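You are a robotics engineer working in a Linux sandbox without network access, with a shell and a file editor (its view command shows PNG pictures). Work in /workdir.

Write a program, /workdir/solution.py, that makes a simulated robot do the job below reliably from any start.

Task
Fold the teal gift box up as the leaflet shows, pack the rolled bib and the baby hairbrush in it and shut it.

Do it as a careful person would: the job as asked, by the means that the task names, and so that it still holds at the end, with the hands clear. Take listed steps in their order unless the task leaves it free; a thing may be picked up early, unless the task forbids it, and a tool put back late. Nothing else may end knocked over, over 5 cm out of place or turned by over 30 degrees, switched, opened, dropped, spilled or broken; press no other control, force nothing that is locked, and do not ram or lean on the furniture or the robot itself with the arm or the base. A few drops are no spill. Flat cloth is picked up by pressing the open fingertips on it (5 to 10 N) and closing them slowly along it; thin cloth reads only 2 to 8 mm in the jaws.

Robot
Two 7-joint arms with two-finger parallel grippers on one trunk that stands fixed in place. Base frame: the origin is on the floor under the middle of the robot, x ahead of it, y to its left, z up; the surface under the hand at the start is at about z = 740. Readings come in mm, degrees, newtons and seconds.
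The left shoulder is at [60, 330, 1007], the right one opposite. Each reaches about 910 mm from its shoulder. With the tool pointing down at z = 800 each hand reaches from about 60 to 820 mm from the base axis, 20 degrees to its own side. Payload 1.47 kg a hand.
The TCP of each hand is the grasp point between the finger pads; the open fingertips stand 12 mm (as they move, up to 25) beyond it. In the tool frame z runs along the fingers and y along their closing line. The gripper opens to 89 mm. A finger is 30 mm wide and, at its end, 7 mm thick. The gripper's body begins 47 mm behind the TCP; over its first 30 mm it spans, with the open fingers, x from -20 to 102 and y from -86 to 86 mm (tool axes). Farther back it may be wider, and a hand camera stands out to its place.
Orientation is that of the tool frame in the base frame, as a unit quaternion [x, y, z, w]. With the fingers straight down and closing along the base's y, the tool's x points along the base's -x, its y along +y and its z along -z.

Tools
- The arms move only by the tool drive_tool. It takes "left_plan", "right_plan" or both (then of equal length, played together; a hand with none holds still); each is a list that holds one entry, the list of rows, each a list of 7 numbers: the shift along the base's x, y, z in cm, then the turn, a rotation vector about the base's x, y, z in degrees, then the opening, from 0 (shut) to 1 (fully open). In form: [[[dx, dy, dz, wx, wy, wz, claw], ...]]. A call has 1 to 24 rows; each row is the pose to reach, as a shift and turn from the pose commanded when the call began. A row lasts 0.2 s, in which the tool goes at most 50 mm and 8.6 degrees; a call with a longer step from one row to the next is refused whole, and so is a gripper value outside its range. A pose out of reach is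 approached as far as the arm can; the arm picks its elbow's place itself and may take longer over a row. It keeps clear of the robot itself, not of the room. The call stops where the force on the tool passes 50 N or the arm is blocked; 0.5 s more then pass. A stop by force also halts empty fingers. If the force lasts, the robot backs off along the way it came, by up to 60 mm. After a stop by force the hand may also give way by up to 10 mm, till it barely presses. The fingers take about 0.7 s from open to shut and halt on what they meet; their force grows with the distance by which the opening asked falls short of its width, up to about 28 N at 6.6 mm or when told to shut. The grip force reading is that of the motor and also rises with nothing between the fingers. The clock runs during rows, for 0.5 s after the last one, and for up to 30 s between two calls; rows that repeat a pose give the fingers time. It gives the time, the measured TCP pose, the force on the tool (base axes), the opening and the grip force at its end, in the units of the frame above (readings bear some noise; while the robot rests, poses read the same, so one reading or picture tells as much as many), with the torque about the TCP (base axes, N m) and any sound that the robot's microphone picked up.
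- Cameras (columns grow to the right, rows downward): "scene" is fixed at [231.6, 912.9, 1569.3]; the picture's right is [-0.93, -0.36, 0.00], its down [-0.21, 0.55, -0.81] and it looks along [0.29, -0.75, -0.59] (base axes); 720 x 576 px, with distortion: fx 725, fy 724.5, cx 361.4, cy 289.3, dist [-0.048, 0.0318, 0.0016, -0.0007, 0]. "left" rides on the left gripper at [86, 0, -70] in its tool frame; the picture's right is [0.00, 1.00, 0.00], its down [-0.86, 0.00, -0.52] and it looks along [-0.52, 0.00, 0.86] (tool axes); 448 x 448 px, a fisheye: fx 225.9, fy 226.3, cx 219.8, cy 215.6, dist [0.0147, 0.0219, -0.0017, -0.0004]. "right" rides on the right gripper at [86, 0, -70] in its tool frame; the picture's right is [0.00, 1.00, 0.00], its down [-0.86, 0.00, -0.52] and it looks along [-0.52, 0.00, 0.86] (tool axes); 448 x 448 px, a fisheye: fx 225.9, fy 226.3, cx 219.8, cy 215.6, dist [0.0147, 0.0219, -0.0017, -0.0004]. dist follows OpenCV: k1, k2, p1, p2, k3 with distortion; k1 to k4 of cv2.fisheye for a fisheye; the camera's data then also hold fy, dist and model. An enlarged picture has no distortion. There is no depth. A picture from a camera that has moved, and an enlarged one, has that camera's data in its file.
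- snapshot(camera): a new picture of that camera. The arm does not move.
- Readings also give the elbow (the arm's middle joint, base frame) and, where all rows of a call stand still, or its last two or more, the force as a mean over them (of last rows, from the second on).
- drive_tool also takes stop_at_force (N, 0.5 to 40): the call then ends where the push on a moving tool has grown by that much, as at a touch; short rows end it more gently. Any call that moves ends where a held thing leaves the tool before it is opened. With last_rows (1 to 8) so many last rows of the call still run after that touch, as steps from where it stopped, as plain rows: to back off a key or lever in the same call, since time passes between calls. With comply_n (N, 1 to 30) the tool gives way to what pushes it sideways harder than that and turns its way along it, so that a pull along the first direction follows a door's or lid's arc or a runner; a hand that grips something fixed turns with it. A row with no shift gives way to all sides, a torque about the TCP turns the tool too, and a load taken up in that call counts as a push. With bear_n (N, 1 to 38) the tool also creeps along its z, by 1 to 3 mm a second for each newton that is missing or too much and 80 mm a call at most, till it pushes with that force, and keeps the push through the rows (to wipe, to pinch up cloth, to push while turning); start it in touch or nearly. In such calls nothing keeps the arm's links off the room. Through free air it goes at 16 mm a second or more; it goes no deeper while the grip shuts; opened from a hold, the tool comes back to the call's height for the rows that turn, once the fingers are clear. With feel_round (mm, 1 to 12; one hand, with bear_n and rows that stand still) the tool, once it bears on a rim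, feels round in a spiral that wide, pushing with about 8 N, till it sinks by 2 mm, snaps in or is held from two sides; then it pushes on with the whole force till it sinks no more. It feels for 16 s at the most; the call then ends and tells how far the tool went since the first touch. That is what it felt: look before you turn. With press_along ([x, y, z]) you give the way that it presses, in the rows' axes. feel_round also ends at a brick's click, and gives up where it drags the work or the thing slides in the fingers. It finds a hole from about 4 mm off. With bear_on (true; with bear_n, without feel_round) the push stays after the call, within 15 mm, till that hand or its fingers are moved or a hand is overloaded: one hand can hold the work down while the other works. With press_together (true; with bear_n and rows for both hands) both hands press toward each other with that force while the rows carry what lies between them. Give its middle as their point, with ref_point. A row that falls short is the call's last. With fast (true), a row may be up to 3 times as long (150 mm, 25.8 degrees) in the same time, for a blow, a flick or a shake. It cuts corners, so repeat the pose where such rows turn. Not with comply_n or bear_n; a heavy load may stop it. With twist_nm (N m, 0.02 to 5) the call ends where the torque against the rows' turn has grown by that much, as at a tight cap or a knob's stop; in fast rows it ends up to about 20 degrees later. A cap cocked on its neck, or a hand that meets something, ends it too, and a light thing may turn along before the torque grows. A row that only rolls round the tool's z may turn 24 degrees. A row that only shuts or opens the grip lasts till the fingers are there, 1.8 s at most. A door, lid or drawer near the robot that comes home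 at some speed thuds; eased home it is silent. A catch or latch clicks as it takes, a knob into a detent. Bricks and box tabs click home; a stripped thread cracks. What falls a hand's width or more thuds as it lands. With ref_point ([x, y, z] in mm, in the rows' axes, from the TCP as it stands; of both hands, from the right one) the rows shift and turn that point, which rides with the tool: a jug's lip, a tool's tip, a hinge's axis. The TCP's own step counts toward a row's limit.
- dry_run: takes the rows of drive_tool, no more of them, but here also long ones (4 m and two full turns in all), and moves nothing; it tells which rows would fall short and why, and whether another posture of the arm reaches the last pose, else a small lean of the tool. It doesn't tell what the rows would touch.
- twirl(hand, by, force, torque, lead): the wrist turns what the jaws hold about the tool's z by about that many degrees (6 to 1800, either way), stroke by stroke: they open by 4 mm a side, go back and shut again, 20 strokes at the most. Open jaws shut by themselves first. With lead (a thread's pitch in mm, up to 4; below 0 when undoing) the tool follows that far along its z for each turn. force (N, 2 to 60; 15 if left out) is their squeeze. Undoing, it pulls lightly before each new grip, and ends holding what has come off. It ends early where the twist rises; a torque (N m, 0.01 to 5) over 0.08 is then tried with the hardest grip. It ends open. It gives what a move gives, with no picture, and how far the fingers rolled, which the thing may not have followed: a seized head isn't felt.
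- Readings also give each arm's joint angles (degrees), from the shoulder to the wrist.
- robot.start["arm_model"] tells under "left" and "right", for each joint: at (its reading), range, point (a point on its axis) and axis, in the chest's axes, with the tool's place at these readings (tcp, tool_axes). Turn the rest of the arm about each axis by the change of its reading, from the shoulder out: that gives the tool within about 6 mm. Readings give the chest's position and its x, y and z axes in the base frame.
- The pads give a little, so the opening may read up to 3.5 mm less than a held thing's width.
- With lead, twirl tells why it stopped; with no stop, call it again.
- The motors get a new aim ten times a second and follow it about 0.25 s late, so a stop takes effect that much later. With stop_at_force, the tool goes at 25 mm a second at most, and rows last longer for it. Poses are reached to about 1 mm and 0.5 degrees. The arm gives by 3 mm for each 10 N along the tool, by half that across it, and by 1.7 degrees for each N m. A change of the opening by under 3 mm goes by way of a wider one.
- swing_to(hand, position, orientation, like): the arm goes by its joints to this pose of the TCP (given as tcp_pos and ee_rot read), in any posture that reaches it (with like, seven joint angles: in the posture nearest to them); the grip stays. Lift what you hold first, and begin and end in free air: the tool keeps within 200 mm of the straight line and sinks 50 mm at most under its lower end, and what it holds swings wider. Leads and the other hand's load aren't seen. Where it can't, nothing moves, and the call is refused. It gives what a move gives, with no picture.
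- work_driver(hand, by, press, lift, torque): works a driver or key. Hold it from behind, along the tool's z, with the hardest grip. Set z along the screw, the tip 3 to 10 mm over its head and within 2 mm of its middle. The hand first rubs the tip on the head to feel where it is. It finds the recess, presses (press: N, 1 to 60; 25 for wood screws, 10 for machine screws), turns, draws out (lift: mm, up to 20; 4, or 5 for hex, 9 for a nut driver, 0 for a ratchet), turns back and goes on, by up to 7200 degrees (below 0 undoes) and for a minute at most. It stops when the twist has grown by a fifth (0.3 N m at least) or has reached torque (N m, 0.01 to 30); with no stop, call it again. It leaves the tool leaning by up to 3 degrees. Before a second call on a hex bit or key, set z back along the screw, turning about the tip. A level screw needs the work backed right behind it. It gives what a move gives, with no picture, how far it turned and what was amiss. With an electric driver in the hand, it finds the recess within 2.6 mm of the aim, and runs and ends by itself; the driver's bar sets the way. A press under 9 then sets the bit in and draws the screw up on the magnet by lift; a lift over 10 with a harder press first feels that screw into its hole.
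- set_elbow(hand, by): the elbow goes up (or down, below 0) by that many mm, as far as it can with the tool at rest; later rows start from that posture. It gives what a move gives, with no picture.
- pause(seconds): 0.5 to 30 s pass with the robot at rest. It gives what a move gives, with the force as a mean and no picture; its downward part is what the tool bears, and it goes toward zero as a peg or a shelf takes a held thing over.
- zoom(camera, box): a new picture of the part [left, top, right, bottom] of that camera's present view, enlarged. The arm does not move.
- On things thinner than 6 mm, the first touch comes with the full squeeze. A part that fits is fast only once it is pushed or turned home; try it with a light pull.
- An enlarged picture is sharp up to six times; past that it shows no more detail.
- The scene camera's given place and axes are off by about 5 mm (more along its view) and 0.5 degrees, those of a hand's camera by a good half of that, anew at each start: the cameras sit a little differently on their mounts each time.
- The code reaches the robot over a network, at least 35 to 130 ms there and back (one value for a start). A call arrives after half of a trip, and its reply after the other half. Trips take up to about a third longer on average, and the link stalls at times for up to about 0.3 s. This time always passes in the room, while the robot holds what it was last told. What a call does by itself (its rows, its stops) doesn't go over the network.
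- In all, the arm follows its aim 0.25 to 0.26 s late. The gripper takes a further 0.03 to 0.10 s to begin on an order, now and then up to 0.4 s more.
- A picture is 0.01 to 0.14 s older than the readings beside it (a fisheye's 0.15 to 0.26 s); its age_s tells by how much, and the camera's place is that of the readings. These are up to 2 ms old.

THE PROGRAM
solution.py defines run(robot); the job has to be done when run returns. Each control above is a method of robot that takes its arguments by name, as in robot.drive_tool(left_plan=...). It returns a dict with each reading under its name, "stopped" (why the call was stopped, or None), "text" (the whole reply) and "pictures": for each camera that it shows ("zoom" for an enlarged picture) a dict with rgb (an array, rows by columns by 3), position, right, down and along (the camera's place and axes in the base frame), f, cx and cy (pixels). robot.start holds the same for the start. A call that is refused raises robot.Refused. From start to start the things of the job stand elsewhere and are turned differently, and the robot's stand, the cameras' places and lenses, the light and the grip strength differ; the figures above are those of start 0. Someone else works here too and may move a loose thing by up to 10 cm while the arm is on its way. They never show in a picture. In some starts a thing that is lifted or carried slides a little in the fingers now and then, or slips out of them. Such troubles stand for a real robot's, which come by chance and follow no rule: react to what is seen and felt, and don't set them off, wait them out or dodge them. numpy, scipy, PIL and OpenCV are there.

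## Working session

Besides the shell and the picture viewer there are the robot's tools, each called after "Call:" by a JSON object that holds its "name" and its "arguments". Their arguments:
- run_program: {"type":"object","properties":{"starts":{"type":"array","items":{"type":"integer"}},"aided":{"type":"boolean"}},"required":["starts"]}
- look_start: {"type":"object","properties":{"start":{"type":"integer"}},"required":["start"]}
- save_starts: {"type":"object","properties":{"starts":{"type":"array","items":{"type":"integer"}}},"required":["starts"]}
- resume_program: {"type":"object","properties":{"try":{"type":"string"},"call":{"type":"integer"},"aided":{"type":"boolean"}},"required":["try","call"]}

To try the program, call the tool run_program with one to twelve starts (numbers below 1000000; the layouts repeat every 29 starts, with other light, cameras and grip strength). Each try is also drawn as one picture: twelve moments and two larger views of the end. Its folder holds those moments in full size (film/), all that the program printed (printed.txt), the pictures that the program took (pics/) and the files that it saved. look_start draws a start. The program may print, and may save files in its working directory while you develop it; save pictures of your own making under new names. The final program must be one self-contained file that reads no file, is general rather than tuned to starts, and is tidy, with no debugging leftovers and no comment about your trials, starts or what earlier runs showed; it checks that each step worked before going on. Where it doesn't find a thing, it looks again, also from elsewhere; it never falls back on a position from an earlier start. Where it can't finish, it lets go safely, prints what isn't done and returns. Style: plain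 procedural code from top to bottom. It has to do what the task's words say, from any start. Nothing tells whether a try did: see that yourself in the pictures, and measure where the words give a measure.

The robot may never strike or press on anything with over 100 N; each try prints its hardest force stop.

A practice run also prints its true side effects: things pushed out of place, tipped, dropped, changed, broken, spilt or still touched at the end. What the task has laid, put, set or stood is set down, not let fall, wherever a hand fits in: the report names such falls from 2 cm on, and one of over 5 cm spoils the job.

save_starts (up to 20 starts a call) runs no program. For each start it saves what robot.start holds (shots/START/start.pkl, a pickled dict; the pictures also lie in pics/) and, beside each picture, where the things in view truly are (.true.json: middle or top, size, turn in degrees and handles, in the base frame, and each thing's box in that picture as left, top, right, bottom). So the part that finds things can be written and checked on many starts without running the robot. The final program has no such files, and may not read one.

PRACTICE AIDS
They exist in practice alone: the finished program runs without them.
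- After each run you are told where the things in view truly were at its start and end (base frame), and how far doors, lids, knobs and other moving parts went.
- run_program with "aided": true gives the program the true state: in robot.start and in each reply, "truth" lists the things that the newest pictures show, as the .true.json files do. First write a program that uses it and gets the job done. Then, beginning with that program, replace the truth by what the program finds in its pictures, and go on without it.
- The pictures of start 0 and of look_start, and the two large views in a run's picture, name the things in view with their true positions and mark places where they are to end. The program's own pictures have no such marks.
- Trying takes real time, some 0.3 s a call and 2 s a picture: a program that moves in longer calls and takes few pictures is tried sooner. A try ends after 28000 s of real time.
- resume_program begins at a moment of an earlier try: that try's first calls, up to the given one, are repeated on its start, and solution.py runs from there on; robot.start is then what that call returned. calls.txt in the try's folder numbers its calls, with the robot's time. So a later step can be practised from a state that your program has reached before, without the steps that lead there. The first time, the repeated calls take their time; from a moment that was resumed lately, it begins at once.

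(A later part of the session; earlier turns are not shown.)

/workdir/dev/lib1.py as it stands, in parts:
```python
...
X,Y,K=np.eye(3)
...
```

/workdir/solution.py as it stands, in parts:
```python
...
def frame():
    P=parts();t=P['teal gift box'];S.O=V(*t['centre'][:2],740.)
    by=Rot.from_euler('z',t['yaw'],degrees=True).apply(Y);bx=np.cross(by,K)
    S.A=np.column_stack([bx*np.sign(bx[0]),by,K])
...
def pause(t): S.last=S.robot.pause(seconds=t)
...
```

```bash
cd /workdir
grep -h -A3 "as far as the arm can" runs/046_start0/printed.txt runs/0*/printed.txt | head -5; python3 - <<'E'
import pickle
d=pickle.load(open('/workdir/shots/2/start.pkl','rb'));print(d['text'][:1500]);m=d['arm_model']['right'];print(m)
E
```

```text
left hand out of reach, approached as far as the arm can: row 11 (row 11: joint 1, 7 at its end (1 is at the shoulder); short by 24.0 mm and 8.0 degrees)
right_tcp_pos: [423.7, -186.8, 1081.1]
right_ee_rot: [0.0, 1.0, 0.0, 0.0]
right_force: [0.6, 0.4, 0.8]
--
time_s: 0.0
left_tcp_pos: [462.8, 6.9, 1027.4]
left_ee_rot: [0.0, 1.0, 0.0, 0.0]
left_force: [0.0, 0.1, -0.1]
left_ft_torque: [-0.05, 0.02, -0.03]
left_grip_width: 88.8
left_grip_force: 0.1
left_joint angles: [28.8, 7.5, 10.7, 98.1, -1.4, 74.6, -140.2]
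left_elbow: [131.3, 278.4, 1289.2]
right_tcp_pos: [458.2, -447.9, 980.0]
right_ee_rot: [-0.001, 1.0, 0.0, 0.0]
right_force: [0.7, 0.6, -0.5]
right_ft_torque: [0.01, 0.02, -0.05]
right_grip_width: 88.7
right_grip_force: 0.1
right_joint angles: [-72.5, -17.9, 51.0, 125.9, 15.2, 66.3, 150.9]
right_elbow: [79.5, -261.0, 1295.0]
chest position: [-0.1, -0.1, 1007.0]
chest axes: [[1.0, 0.0004, 0.0], [-0.0004, 1.0, 0.0], [0.0, 0.0, 1.0]]
{'at': [-72.54, -17.94, 51.05, 125.92, 15.16, 66.33, 150.87], 'range': [[-175.0, 175.0], [-116.0, 118.0], [-175.0, 175.0], [-3.0, 181.0], [-175.0, 175.0], [-95.0, 178.0], [-175.0, 175.0]], 'point': [[60.0, -330.0, 0.0], [60.0, -330.0, 0.0], [32.9, -243.9, 278.8], [81.3, -261.6, 288.9], [391.5, -411.1, 220.0], [391.5, -411.1, 220.0], [457.9, -448.0, 123.0]], 'axis': [[0.0, 0.0, 1.0], [0.9539, 0.3, 0.0], [-0.0924, 0.2938, 0.9514], [0.3777, 0.8944, -0.2395], [0.8003, -0.4455, -0.4013], [0.4864, 0.8738, 0.0001], [0.0001, 0.0, -1.0]], 'slides': [False, False, False, False, False, False, False], 'tcp': [457.9, -448.0, -26.8], 'tool_axes': [[-1.0, -0.0005, -0.0001], [-0.0005, 1.0, 0.0], [0.0001, 0.0, -1.0]]}
```

```bash
mkdir -p /workdir/src; cd /workdir; cat > src/p1.py <<'E'
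"""Fold the teal gift box, pack the rolled bib and the baby hairbrush in it and shut it.

Lengths are in mm, angles in degrees, forces in N. Most places are given in the box's
frame: its origin is on the table under the middle of the base, x points away from the
robot and y toward the lid. S.F is the hand at the front wall's end of the blank and S.L
the hand at the lid's end. One hand pins the card to the table while the other folds.
"""
import re
from collections import namedtuple
from types import SimpleNamespace

import cv2
import numpy as np
from scipy.optimize import least_squares
from scipy.spatial.transform import Rotation

HANDS = ("left", "right")
X, Y, Z = np.eye(3)
FULL_OPENING = 88.6
REACH = 712          # from the shoulder to the spot under the wrist
WRIST = 271          # from the fingertips to the wrist
JOINT_GIVE = np.array([.83, .83, .87, 1.25, 1.2, 1.2, 1.2]) * 1e-6   # rad per N mm

Pose = namedtuple("Pose", "at turn opening")
S = SimpleNamespace()    # what the program knows at the moment


class Hitch(Exception):
    """A move or a step did not go as planned."""


def sin(a):
    return np.sin(np.radians(a))


def cos(a):
    return np.cos(np.radians(a))


def vec(*a):
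    return np.array(a, float)


def unit(v):
    return v / np.linalg.norm(v, axis=-1, keepdims=True)


# ---------------------------------------------------------------- frames and poses

def box_axes(place):
    """The box frame's axes as columns, for a place (x, y, heading)."""
    c, s = cos(place[2]), sin(place[2])
    return np.array([[c, -s * S.side, 0], [s, c * S.side, 0], [0, 0, 1]])


def to_base(p, place=None):
    place = S.place if place is None else place
    return np.asarray(p, float) @ box_axes(place).T + (place[0], place[1], S.table)


def to_box(p, place=None):
    place = S.place if place is None else place
    return (np.asarray(p, float) - (place[0], place[1], S.table)) @ box_axes(place)


def finger_length(opening):
    """How far the fingertips stand beyond the TCP."""
    return np.sqrt(55 ** 2 - (opening / 2 - 8.6) ** 2) - 30


def base_pose(tip, along, camera, opening=0):
    """Fingertips at tip, pointing along, the camera toward camera; all in the base frame."""
    z = unit(vec(*along))
    x = unit(camera - z * (camera @ z))
    turn = Rotation.from_matrix(np.column_stack([x, np.cross(z, x), z]))
    return Pose(tip - z * finger_length(opening), turn, opening)


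def pose(tip, along, camera, opening=0):
    """As base_pose, in the box frame."""
    axes = box_axes(S.place)
    return base_pose(to_base(tip), axes @ along, axes @ camera, opening)


def lean(toward, angle):
    """The fingers' direction when the hand leans from upright toward a side."""
    return -Z * cos(angle) - toward * sin(angle)


def finger(p, toward, angle=25):
    """Shut fingers over p, leaning to the camera's side, their lowest corner at p's height."""
    return pose(vec(*p) + Z * 14 * sin(angle), lean(toward, angle), toward)


def outward(hand):
    """The box frame's direction toward this hand's own side."""
    return Y if hand == S.L else -Y


def shoulder(hand):
    chest = np.array(S.robot.start["chest axes"]).T
    return S.robot.start["chest position"] + chest @ S.robot.start["arm_model"][hand]["point"][0]


def measured(hand):
    return Pose(vec(*S.last[hand + "_tcp_pos"]), Rotation.from_quat(S.last[hand + "_ee_rot"]),
                S.aim[hand].opening)


def width(hand):
    return S.last[hand + "_grip_width"]


def fingertip(hand):
    now = measured(hand)
    return to_box(now.at + now.turn.apply(Z * finger_length(min(width(hand), FULL_OPENING))))


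def force(hand):
    return vec(*S.last[hand + "_force"]) @ box_axes(S.place)


def loaded(hand, target, load):
    """The pose to ask for so that the yielding arm stands at target with load on its fingertips."""
    model = S.robot.start["arm_model"][hand]
    turn, shift, points, axes = np.eye(3), np.zeros(3), [], []
    changes = np.radians(np.subtract(S.last[hand + "_joint angles"], model["at"]))
    for axis, point, change in zip(np.array(model["axis"]), np.array(model["point"]), changes):
        points.append(turn @ point + shift)
        axes.append(turn @ axis)
        step = Rotation.from_rotvec(unit(axis) * change).as_matrix()
        shift = shift + turn @ (point - step @ point)
        turn = turn @ step
    z = turn @ model["tool_axes"][2]
    jacobian = np.cross(axes, turn @ model["tcp"] + shift + 24 * z - points).T
    give = jacobian * JOINT_GIVE @ jacobian.T + .18 * np.eye(3) + .09 * np.outer(z, z)
    return target._replace(at=target.at - give @ box_axes(S.place) @ load)


# ---------------------------------------------------------------- moving

def rows_through(start, targets, step, turn_step):
    rows = []
    for end in targets:
        turn = (end.turn * start.turn.inv()).as_rotvec()
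        count = int(max(1, np.ceil(np.linalg.norm(end.at - start.at) / step - 1e-6),
                        np.ceil(np.degrees(np.linalg.norm(turn)) / turn_step - 1e-6)))
        rows += [Pose(start.at + (end.at - start.at) * t, Rotation.from_rotvec(turn * t) * start.turn,
                      end.opening) for t in np.arange(1, count + 1) / count]
        start = end
    return rows


def drive(rows, options):
    """One call of drive_tool; gives the number of rows done."""
    plans = {}
    for hand, poses in rows.items():
        aim = S.aim[hand]
        plans[hand + "_plan"] = [[[*map(float, (p.at - aim.at) / 10),
                                   *map(float, (p.turn * aim.turn.inv()).as_rotvec(degrees=True)),
                                   float(min(1, p.opening / FULL_OPENING))] for p in poses]]
    S.last = S.robot.drive_tool(**plans, **options)
    S.clicks += S.last["text"].count("click")
    short = re.findall(r"(left|right) hand out of reach.*?row (\d+).*?short by ([\d.]+) mm and ([\d.]+)",
                       S.last["text"])
    ended = re.findall(r"stopped in row (\d+)", S.last["text"]) + [s[1] for s in short]
    done = min([len(p) for p in rows.values()] + [max(1, int(n)) for n in ended])
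    for hand, poses in rows.items():
        S.aim[hand] = poses[done - 1]
    for hand, _, shift, turn in short:
        S.aim[hand] = loaded(hand, measured(hand), force(hand))
    if S.last["stopped"]:
        S.aim = {hand: measured(hand) for hand in HANDS}
    if any(float(shift) > 5 or float(turn) > 3 for _, _, shift, turn in short):
        raise Hitch("an arm could not reach")
    return done


def move(targets, step=45, turn_step=8, hold=0, free=False, **options):
    """Take the hands through their poses together. free: they end in the air, so that the
    measured poses can stand in for the asked ones. Gives True if stop_at_force ended it."""
    paths = {hand: [path] if isinstance(path, Pose) else path for hand, path in targets.items()}
    rows = {hand: rows_through(S.aim[hand], paths.get(hand, [S.aim[hand]]), step, turn_step)
            for hand in HANDS}
    count = max(map(len, rows.values())) + hold
    rows = {hand: r + r[-1:] * (count - len(r)) for hand, r in rows.items()}
    driven = list(paths)
    while rows["left"]:
        done = drive({hand: rows[hand][:24] for hand in driven}, options)
        stop = S.last["stopped"]
        if stop and "left the tool" not in stop:
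            if "stop_at_force" in options:
                return True
            raise Hitch("a hand was stopped: " + stop)
        if stop:
            driven = HANDS
            rows = {hand: r[:done] + r[done - 1:] for hand, r in rows.items()}
        rows = {hand: r[done:] for hand, r in rows.items()}
        if rows["left"]:
            rows = {hand: rows_through(S.aim[hand], r, 48, 8.4) for hand, r in rows.items()}
            count = max(map(len, rows.values()))
            rows = {hand: r + r[-1:] * (count - len(r)) for hand, r in rows.items()}
    if free:
        S.aim.update({hand: measured(hand) for hand in paths})
    return False


def swing(hand, target, posture):
    S.last = S.robot.swing_to(hand=hand, position=[float(v) for v in target.at],
                              orientation=[float(v) for v in target.turn.as_quat()],
                              like=[float(v) for v in posture])
    S.aim[hand] = measured(hand)
    if S.last["stopped"]:
        raise Hitch("a hand was stopped: " + S.last["stopped"])


def wait(seconds):
    S.last = S.robot.pause(seconds=seconds)
    S.clicks += S.last["text"].count("click")


def begin(robot):
    S.robot, S.last, S.clicks = robot, robot.start, 0
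    S.table, S.side, S.place = 740.0, 1, vec(0, 0, 0)
    S.F, S.L = "right", "left"
    S.aim = {hand: Pose(None, None, FULL_OPENING) for hand in HANDS}
    S.aim = {hand: measured(hand) for hand in HANDS}
E
cat > src/hook.py <<'E'

import builtins, pickle
np.set_printoptions(precision=1, suppress=True, linewidth=200)
def log(*a):
    with open('log.txt','a') as f: builtins.print(*a,file=f)
TR={}
def truth():
    for t in S.last.get('truth',[]): TR[t['name'].replace('teal gift box ','')]=t
    return TR
_drive=drive
def drive(rows,options):
    try: return _drive(rows,options)
    finally:
        for l in S.last['text'].split('\n'):
            if 'reach' in l: log('   !',l[:5],l[-110:])
            elif ('stopped' in l and 'as was asked' not in l) or 'hear' in l: log('   !',l[:130])
E
cat > src/e.py <<'E'
def run(robot):
    begin(robot)
    W={'left':Y,'right':-Y}
    log(shoulder('left'),shoulder('right'))
    move({h:S.aim[h]._replace(at=vec(460,250*W[h][1],1030),opening=0) for h in HANDS},free=True)
    for h in HANDS:
        swing(h,base_pose(vec(560,200*W[h][1],1000),-Z,X),[15,15,0,100,0,80,15]);log(S.last['time_s'],S.last[h+'_joint angles'])
    for h in HANDS: robot.snapshot(camera=h)
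    move({h:base_pose(vec(520,250*W[h][1],1000),-Z,W[h]) for h in HANDS},free=True,hold=1)
    for h in HANDS: log(S.last['time_s'],S.last[h+'_joint angles'],S.last[h+'_elbow'])
    for h in HANDS: r=robot.snapshot(camera=h)
    log([ (t['name'],t['centre'],t['yaw']) for t in r['truth'] if t['name']=='teal gift box'])
E
cat > b.sh <<'E'
#!/bin/bash
cd /workdir; cat src/p[0-9].py src/hook.py src/e.py > solution.py; python3 -m py_compile solution.py; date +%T
E
chmod +x b.sh; ./b.sh
```

```text
22:47:24
```

Call:
{"name": "run_program", "arguments": {"starts": [2,3,5,7], "aided": true}}

```text
start 2: the program ran to its end; ended at 13 s after 8 calls; force stops 0; side effects: none; picture: runs/048_start2/film.png
truly, at the start (base frame, mm): teal gift box middle [585.0, -206.0, 741.0], turned 8.0 degrees; rolled bib middle [553.0, 214.0, 753.0], turned -14.0 degrees; teal gift box inside top [585.0, -205.0, 743.0], turned 8.0 degrees; baby hairbrush middle [472.0, -466.0, 752.0], turned 35.0 degrees; teal gift box left front ear middle [478.0, -326.0, 741.0], turned to -0.0 degrees (shut 90.0, open 0.0); thumb nut middle [475.0, -610.0, 748.0], turned 90.0 degrees; teal gift box left lid wing middle [444.0, -20.0, 741.0], turned to 0.0 degrees (shut 90.0, open 0.0); teal gift box inner wall middle [609.0, -367.0, 741.0], turned to -0.0 degrees (shut 90.0, open 0.0); teal gift box wall top middle [604.0, -338.0, 741.0], turned to -0.0 degrees (shut 90.0, open 0.0); teal gift box lid middle [555.0, -7.0, 741.0], turned to 0.0 degrees (shut 90.0, open 0.0); teal gift box lid flap middle [541.0, 85.0, 741.0], turned to 0.0 degrees (shut 90.0, open 0.0); teal gift box front wall middle [600.0, -308.0, 741.0], turned to -0.0 degrees (shut 90.0, open 0.0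); teal gift box left back ear middle [448.0, -123.0, 741.0], turned to 0.0 degrees (shut 90.0, open 0.0); thumb nut middle [475.0, -672.0, 748.0], turned 90.0 degrees; teal gift box back wall middle [570.0, -104.0, 741.0], turned to -0.0 degrees (shut 90.0, open 0.0); teal gift box left side middle [463.0, -224.0, 741.0], turned to 0.0 degrees (shut 90.0, open 0.0)
truly, at the end (base frame, mm): teal gift box middle [585.0, -206.0, 741.0], turned 8.0 degrees; rolled bib middle [553.0, 214.0, 753.0], turned -14.0 degrees; teal gift box inside top [585.0, -205.0, 743.0], turned 8.0 degrees; baby hairbrush middle [472.0, -466.0, 752.0], turned 35.0 degrees; teal gift box left side middle [463.0, -224.0, 741.0], turned to 0.0 degrees (shut 90.0, open 0.0); teal gift box left front ear middle [478.0, -326.0, 741.0], turned to -0.0 degrees (shut 90.0, open 0.0); teal gift box front wall middle [600.0, -308.0, 741.0], turned to -0.0 degrees (shut 90.0, open 0.0); teal gift box wall top middle [604.0, -338.0, 741.0], turned to -0.0 degrees (shut 90.0, open 0.0); teal gift box left back ear middle [448.0, -123.0, 741.0], turned to 0.0 degrees (shut 90.0, open 0.0); teal gift box inner wall middle [609.0, -367.0, 741.0], turned to -0.0 degrees (shut 90.0, open 0.0); teal gift box back wall middle [570.0, -104.0, 741.0], turned to -0.0 degrees (shut 90.0, open 0.0); teal gift box lid flap middle [541.0, 85.0, 741.0], turned to 0.0 degrees (shut 90.0, open 0.0); teal gift box right side middle [707.0, -188.0, 741.0], turned to 0.0 degrees (shut 90.0, open 0.0); teal gift box right front ear middle [721.0, -290.0, 741.0], turned to -0.0 degrees (shut 90.0, open 0.0); teal gift box right back ear middle [691.0, -87.0, 741.0], turned to 0.0 degrees (shut 90.0, open 0.0); teal gift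 box left lid wing middle [444.0, -20.0, 741.0], turned to 0.0 degrees (shut 90.0, open 0.0)
truly, parts that move: teal gift box left front ear turns from 90 (shut) to 0 (open) degrees: -0 at the start, -0 to -0 on the way, -0 at the end; teal gift box left lid wing turns from 90 (shut) to 0 (open) degrees: 0 at the start, 0 to 0 on the way, 0 at the end; teal gift box inner wall turns from 90 (shut) to 0 (open) degrees: -0 at the start, -0 to -0 on the way, -0 at the end; teal gift box wall top turns from 90 (shut) to 0 (open) degrees: -0 at the start, -0 to -0 on the way, -0 at the end; teal gift box lid turns from 90 (shut) to 0 (open) degrees: 0 at the start, 0 to 0 on the way, 0 at the end; teal gift box lid flap turns from 90 (shut) to 0 (open) degrees: 0 at the start, 0 to 0 on the way, 0 at the end; teal gift box front wall turns from 90 (shut) to 0 (open) degrees: -0 at the start, -0 to -0 on the way, -0 at the end; teal gift box left back ear turns from 90 (shut) to 0 (open) degrees: 0 at the start, 0 to 0 on the way, 0 at the end

start 3: the program ran to its end; ended at 13 s after 8 calls; force stops 0; side effects: none; picture: runs/048_start3/film.png
truly, at the start (base frame, mm): teal gift box middle [564.0, 55.0, 741.0], turned 178.0 degrees; rolled bib middle [492.0, 309.0, 753.0], turned 27.0 degrees; teal gift box inside top [564.0, 54.0, 743.0], turned 178.0 degrees; baby hairbrush middle [577.0, -348.0, 752.0], turned 0.0 degrees; teal gift box right lid wing middle [445.0, -145.0, 741.0], turned to 0.0 degrees (shut 90.0, open 0.0); teal gift box right back ear middle [438.0, -43.0, 741.0], turned to 0.0 degrees (shut 90.0, open 0.0); teal gift box lid middle [557.0, -146.0, 741.0], turned to 0.0 degrees (shut 90.0, open 0.0); teal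 gift box back wall middle [561.0, -48.0, 741.0], turned to -0.0 degrees (shut 90.0, open 0.0); teal gift box lid flap middle [553.0, -239.0, 741.0], turned to 0.0 degrees (shut 90.0, open 0.0); teal gift box right front ear middle [445.0, 162.0, 741.0], turned to -0.0 degrees (shut 90.0, open 0.0); teal gift box right side middle [441.0, 60.0, 741.0], turned to 0.0 degrees (shut 90.0, open 0.0); teal gift box front wall middle [568.0, 159.0, 741.0], turned to -0.0 degrees (shut 90.0, open 0.0); teal gift box wall top middle [569.0, 188.0, 741.0], turned to -0.0 degrees (shut 90.0, open 0.0); teal gift box left lid wing middle [669.0, -153.0, 741.0], turned to 0.0 degrees (shut 90.0, open 0.0); teal gift box inner wall middle [571.0, 218.0, 741.0], turned to -0.0 degrees (shut 90.0, open 0.0); teal gift box left back ear middle [684.0, -52.0, 741.0], turned to 0.0 degrees (shut 90.0, open 0.0)
truly, at the end (base frame, mm): teal gift box middle [564.0, 55.0, 741.0], turned 178.0 degrees; rolled bib middle [492.0, 309.0, 753.0], turned 27.0 degrees; teal gift box inside top [564.0, 54.0, 743.0], turned 178.0 degrees; baby hairbrush middle [577.0, -348.0, 752.0], turned 0.0 degrees; teal gift box lid flap middle [553.0, -239.0, 741.0], turned to 0.0 degrees (shut 90.0, open 0.0); teal gift box inner wall middle [571.0, 218.0, 741.0], turned to -0.0 degrees (shut 90.0, open 0.0); teal gift box wall top middle [569.0, 188.0, 741.0], turned to -0.0 degrees (shut 90.0, open 0.0); teal gift box front wall middle [568.0, 159.0, 741.0], turned to -0.0 degrees (shut 90.0, open 0.0); teal gift box lid middle [557.0, -146.0, 741.0], turned to 0.0 degrees (shut 90.0, open 0.0); teal gift box right front ear middle [445.0, 162.0, 741.0], turned to -0.0 degrees (shut 90.0, open 0.0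); teal gift box right lid wing middle [445.0, -145.0, 741.0], turned to 0.0 degrees (shut 90.0, open 0.0); teal gift box left lid wing middle [669.0, -153.0, 741.0], turned to 0.0 degrees (shut 90.0, open 0.0); teal gift box left front ear middle [691.0, 153.0, 741.0], turned to -0.0 degrees (shut 90.0, open 0.0); teal gift box right side middle [441.0, 60.0, 741.0], turned to 0.0 degrees (shut 90.0, open 0.0); teal gift box back wall middle [561.0, -48.0, 741.0], turned to -0.0 degrees (shut 90.0, open 0.0); teal gift box right back ear middle [438.0, -43.0, 741.0], turned to 0.0 degrees (shut 90.0, open 0.0)
truly, parts that move: teal gift box right lid wing turns from 90 (shut) to 0 (open) degrees: 0 at the start, 0 to 0 on the way, 0 at the end; teal gift box right back ear turns from 90 (shut) to 0 (open) degrees: 0 at the start, 0 to 0 on the way, 0 at the end; teal gift box lid turns from 90 (shut) to 0 (open) degrees: 0 at the start, 0 to 0 on the way, 0 at the end; teal gift box back wall turns from 90 (shut) to 0 (open) degrees: -0 at the start, -0 to -0 on the way, -0 at the end; teal gift box lid flap turns from 90 (shut) to 0 (open) degrees: 0 at the start, 0 to 0 on the way, 0 at the end; teal gift box right front ear turns from 90 (shut) to 0 (open) degrees: -0 at the start, -0 to -0 on the way, -0 at the end; teal gift box right side turns from 90 (shut) to 0 (open) degrees: 0 at the start, 0 to 0 on the way, 0 at the end; teal gift box front wall turns from 90 (shut) to 0 (open) degrees: -0 at the start, -0 to -0 on the way, -0 at the end

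start 5: the program ran to its end; ended at 14 s after 8 calls; force stops 0; side effects: none; picture: runs/048_start5/film.png
truly, at the start (base frame, mm): teal gift box middle [625.0, -52.0, 741.0], turned 22.0 degrees; rolled bib middle [850.0, 233.0, 753.0], turned 38.0 degrees; teal gift box inside top [624.0, -51.0, 743.0], turned 22.0 degrees; baby hairbrush middle [832.0, -454.0, 752.0], turned -1.0 degrees; thumb nut middle [575.0, -634.0, 748.0], turned 90.0 degrees; thumb nut middle [575.0, -572.0, 748.0], turned 90.0 degrees; thumb nut middle [575.0, -696.0, 748.0], turned 90.0 degrees; thumb nut middle [575.0, -510.0, 748.0], turned 90.0 degrees; guide rail middle [538.0, -930.0, 748.0], turned -90.0 degrees
truly, at the end (base frame, mm): teal gift box middle [625.0, -52.0, 741.0], turned 22.0 degrees; rolled bib middle [850.0, 233.0, 753.0], turned 38.0 degrees; teal gift box inside top [624.0, -51.0, 743.0], turned 22.0 degrees; baby hairbrush middle [832.0, -454.0, 752.0], turned -1.0 degrees; teal gift box lid flap middle [513.0, 220.0, 741.0], turned to 0.0 degrees (shut 90.0, open 0.0); teal gift box left front ear middle [550.0, -194.0, 741.0], turned to -0.0 degrees (shut 90.0, open 0.0); teal gift box lid middle [548.0, 134.0, 741.0], turned to -0.0 degrees (shut 90.0, open 0.0); teal gift box right lid wing middle [651.0, 180.0, 741.0], turned to 0.0 degrees (shut 90.0, open 0.0); teal gift box left side middle [511.0, -99.0, 741.0], turned to 0.0 degrees (shut 90.0, open 0.0); teal gift box wall top middle [676.0, -175.0, 741.0], turned to -0.0 degrees (shut 90.0, open 0.0); teal gift box inner wall middle [687.0, -203.0, 741.0], turned to -0.0 degrees (shut 90.0, open 0.0); teal gift box left lid wing middle [443.0, 94.0, 741.0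], turned to 0.0 degrees (shut 90.0, open 0.0); teal gift box front wall middle [664.0, -148.0, 741.0], turned to -0.0 degrees (shut 90.0, open 0.0); teal gift box back wall middle [586.0, 43.0, 741.0], turned to -0.0 degrees (shut 90.0, open 0.0); teal gift box right back ear middle [700.0, 89.0, 741.0], turned to 0.0 degrees (shut 90.0, open 0.0); teal gift box left back ear middle [472.0, -4.0, 741.0], turned to 0.0 degrees (shut 90.0, open 0.0)
truly, parts that move: teal gift box lid flap turns from 90 (shut) to 0 (open) degrees: 0 at the start, 0 to 0 on the way, 0 at the end; teal gift box left front ear turns from 90 (shut) to 0 (open) degrees: -0 at the start, -0 to -0 on the way, -0 at the end; teal gift box lid turns from 90 (shut) to 0 (open) degrees: -0 at the start, -0 to -0 on the way, -0 at the end; teal gift box left lid wing turns from 90 (shut) to 0 (open) degrees: 0 at the start, 0 to 0 on the way, 0 at the end; teal gift box left side turns from 90 (shut) to 0 (open) degrees: 0 at the start, 0 to 0 on the way, 0 at the end; teal gift box right lid wing turns from 90 (shut) to 0 (open) degrees: 0 at the start, 0 to 0 on the way, 0 at the end; teal gift box wall top turns from 90 (shut) to 0 (open) degrees: -0 at the start, -0 to -0 on the way, -0 at the end; teal gift box front wall turns from 90 (shut) to 0 (open) degrees: -0 at the start, -0 to -0 on the way, -0 at the end

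start 7: the program ran to its end; ended at 12 s after 8 calls; force stops 0; side effects: none; picture: runs/048_start7/film.png
truly, at the start (base frame, mm): teal gift box middle [470.0, -46.0, 741.0], turned -22.0 degrees; rolled bib middle [552.0, 326.0, 753.0], turned 173.0 degrees; teal gift box inside top [470.0, -44.0, 743.0], turned -22.0 degrees; baby hairbrush middle [686.0, -206.0, 752.0], turned -120.0 degrees; teal gift box left lid wing middle [442.0, 186.0, 741.0], turned to 0.0 degrees (shut 90.0, open 0.0); teal gift box lid flap middle [580.0, 227.0, 741.0], turned to 0.0 degrees (shut 90.0, open 0.0); teal gift box lid middle [545.0, 141.0, 741.0], turned to 0.0 degrees (shut 90.0, open 0.0); teal gift box inner wall middle [409.0, -196.0, 741.0], turned to -0.0 degrees (shut 90.0, open 0.0); teal gift box wall top middle [420.0, -169.0, 741.0], turned to -0.0 degrees (shut 90.0, open 0.0); teal gift box left back ear middle [394.0, 95.0, 741.0], turned to 0.0 degrees (shut 90.0, open 0.0); teal gift box front wall middle [431.0, -142.0, 741.0], turned to -0.0 degrees (shut 90.0, open 0.0); teal gift box back wall middle [508.0, 50.0, 741.0], turned to -0.0 degrees (shut 90.0, open 0.0); teal gift box right front ear middle [545.0, -187.0, 741.0], turned to -0.0 degrees (shut 90.0, open 0.0); teal gift box left front ear middle [317.0, -95.0, 741.0], turned to -0.0 degrees (shut 90.0, open 0.0); teal gift box right lid wing middle [650.0, 102.0, 741.0], turned to 0.0 degrees (shut 90.0, open 0.0); teal gift box right side middle [584.0, -92.0, 741.0], turned to 0.0 degrees (shut 90.0, open 0.0)
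truly, at the end (base frame, mm): teal gift box middle [470.0, -46.0, 741.0], turned -22.0 degrees; rolled bib middle [552.0, 326.0, 753.0], turned 173.0 degrees; teal gift box inside top [470.0, -44.0, 743.0], turned -22.0 degrees; baby hairbrush middle [686.0, -206.0, 752.0], turned -120.0 degrees; teal gift box lid flap middle [580.0, 227.0, 741.0], turned to 0.0 degrees (shut 90.0, open 0.0); teal gift box right front ear middle [545.0, -187.0, 741.0], turned to -0.0 degrees (shut 90.0, open 0.0); teal gift box left lid wing middle [442.0, 186.0, 741.0], turned to 0.0 degrees (shut 90.0, open 0.0); teal gift box lid middle [545.0, 141.0, 741.0], turned to 0.0 degrees (shut 90.0, open 0.0); teal gift box inner wall middle [409.0, -196.0, 741.0], turned to -0.0 degrees (shut 90.0, open 0.0); teal gift box wall top middle [420.0, -169.0, 741.0], turned to -0.0 degrees (shut 90.0, open 0.0); teal gift box front wall middle [431.0, -142.0, 741.0], turned to -0.0 degrees (shut 90.0, open 0.0); teal gift box right side middle [584.0, -92.0, 741.0], turned to 0.0 degrees (shut 90.0, open 0.0); teal gift box right lid wing middle [650.0, 102.0, 741.0], turned to 0.0 degrees (shut 90.0, open 0.0); teal gift box left back ear middle [394.0, 95.0, 741.0], turned to 0.0 degrees (shut 90.0, open 0.0); teal gift box back wall middle [508.0, 50.0, 741.0], turned to -0.0 degrees (shut 90.0, open 0.0); plain roller middle [580.0, -468.0, 760.0], turned -90.0 degrees
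truly, parts that move: teal gift box left lid wing turns from 90 (shut) to 0 (open) degrees: 0 at the start, 0 to 0 on the way, 0 at the end; teal gift box lid flap turns from 90 (shut) to 0 (open) degrees: 0 at the start, 0 to 0 on the way, 0 at the end; teal gift box lid turns from 90 (shut) to 0 (open) degrees: 0 at the start, 0 to 0 on the way, 0 at the end; teal gift box inner wall turns from 90 (shut) to 0 (open) degrees: -0 at the start, -0 to -0 on the way, -0 at the end; teal gift box wall top turns from 90 (shut) to 0 (open) degrees: -0 at the start, -0 to -0 on the way, -0 at the end; teal gift box left back ear turns from 90 (shut) to 0 (open) degrees: 0 at the start, 0 to 0 on the way, 0 at the end; teal gift box front wall turns from 90 (shut) to 0 (open) degrees: -0 at the start, -0 to -0 on the way, -0 at the end; teal gift box back wall turns from 90 (shut) to 0 (open) degrees: -0 at the start, -0 to -0 on the way, -0 at the end
```

```bash
cd /workdir; for d in $(ls -d runs/* | tail -4); do echo $d; cat $d/log.txt $d/printed.txt; done; ls $d/pics; cat $d/pics/*2_right.json
```

```text
runs/048_start2
[  59.8  329.9 1007. ] [  60.  -330.1 1007. ]
6.3 [19.5, 7.6, -5.4, 98.4, 0.8, 74.2, 14.1]
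10.0 [5.4, 7.6, 9.7, 98.5, -1.1, 74.1, 15.5]
13.3 [18.3, -2.1, -8.3, 109.8, -0.4, 72.4, 99.9] [98.6, 325.8, 1304.9]
13.3 [4.4, -2.2, 5.4, 109.9, 0.1, 72.4, 99.7] [101.6, -324.5, 1300.8]
[('teal gift box', [585.0, -206.0, 741.0], 8.0)]
runs/048_start3
[  60.   329.9 1006.9] [  60.  -330.1 1006.9]
5.4 [14.9, 7.6, -0.4, 98.4, 0.0, 74.1, 14.7]
9.6 [13.2, 7.4, 1.5, 98.6, -0.3, 74.0, 14.8]
12.8 [13.6, -2.4, -3.6, 110.1, -0.2, 72.2, 99.8] [102.3, 324.1, 1303.7]
12.8 [11.9, -2.3, -1.9, 110.1, -0.3, 72.1, 100.1] [100.3, -323.1, 1304.3]
[('teal gift box', [564.0, 55.0, 741.0], 178.0)]
runs/048_start5
[  59.7  330.  1007. ] [  59.9 -330.  1007. ]
6.4 [4.2, 7.6, 11.1, 98.5, -1.5, 74.1, 15.6]
10.3 [6.4, 7.6, 8.9, 98.6, -1.2, 74.0, 15.4]
13.6 [3.0, -2.4, 6.6, 110.2, 0.6, 72.1, 99.5] [99.9, 323.0, 1303.9]
13.6 [5.2, -2.3, 4.6, 110.0, 0.1, 72.2, 100.0] [99.7, -322.9, 1301.9]
[('teal gift box', [625.0, -52.0, 741.0], 22.0)]
runs/048_start7
[  59.9  330.1 1006.9] [  60.1 -329.9 1006.9]
4.9 [13.8, 7.4, 0.8, 98.5, -0.1, 74.0, 14.8]
8.9 [12.1, 7.2, 2.7, 98.9, -0.4, 73.6, 14.9]
12.2 [12.6, -2.4, -2.5, 110.2, -0.2, 71.9, 100.1] [97.3, 324.1, 1304.9]
12.2 [10.6, -2.4, -1.0, 110.2, 0.5, 72.0, 99.6] [99.3, -322.1, 1304.8]
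[('teal gift box', [470.0, -46.0, 741.0], -22.0)]
000_left.json
000_left.png
000_right.json
000_right.png
000_scene.json
000_scene.png
005_left.json
005_left.png
006_right.json
006_right.png
008_left.json
008_left.png
009_right.json
009_right.pngcat: 'runs/048_start7/pics/*2_right.json': No such file or directory
```

```bash
cd /workdir; python3 - <<'E'
from PIL import Image
import glob
W=Image.new('RGB',(1600,1200))
for j,s in enumerate((2,5,7)):
    for i,f in enumerate(sorted(glob.glob(f'runs/048_start{s}/pics/00[1-9]*.png'))): W.paste(Image.open(f).resize((400,400)),(i*400,j*400))
W.save('tmp/a.png')
E
cat runs/048_start7/pics/009_right.json
```

```text
{"position": [518.7, -336.5, 1093.2], "right": [-1.0, 0.0008, -0.0025], "down": [-0.0006, 0.8518, 0.5239], "along": [0.0025, 0.5239, -0.8518], "f": 225.9, "cx": 219.8, "cy": 215.6, "fy": 226.3, "dist": [0.0147, 0.0219, -0.0017, -0.0004], "model": "fisheye", "age_s": 0.213}
```

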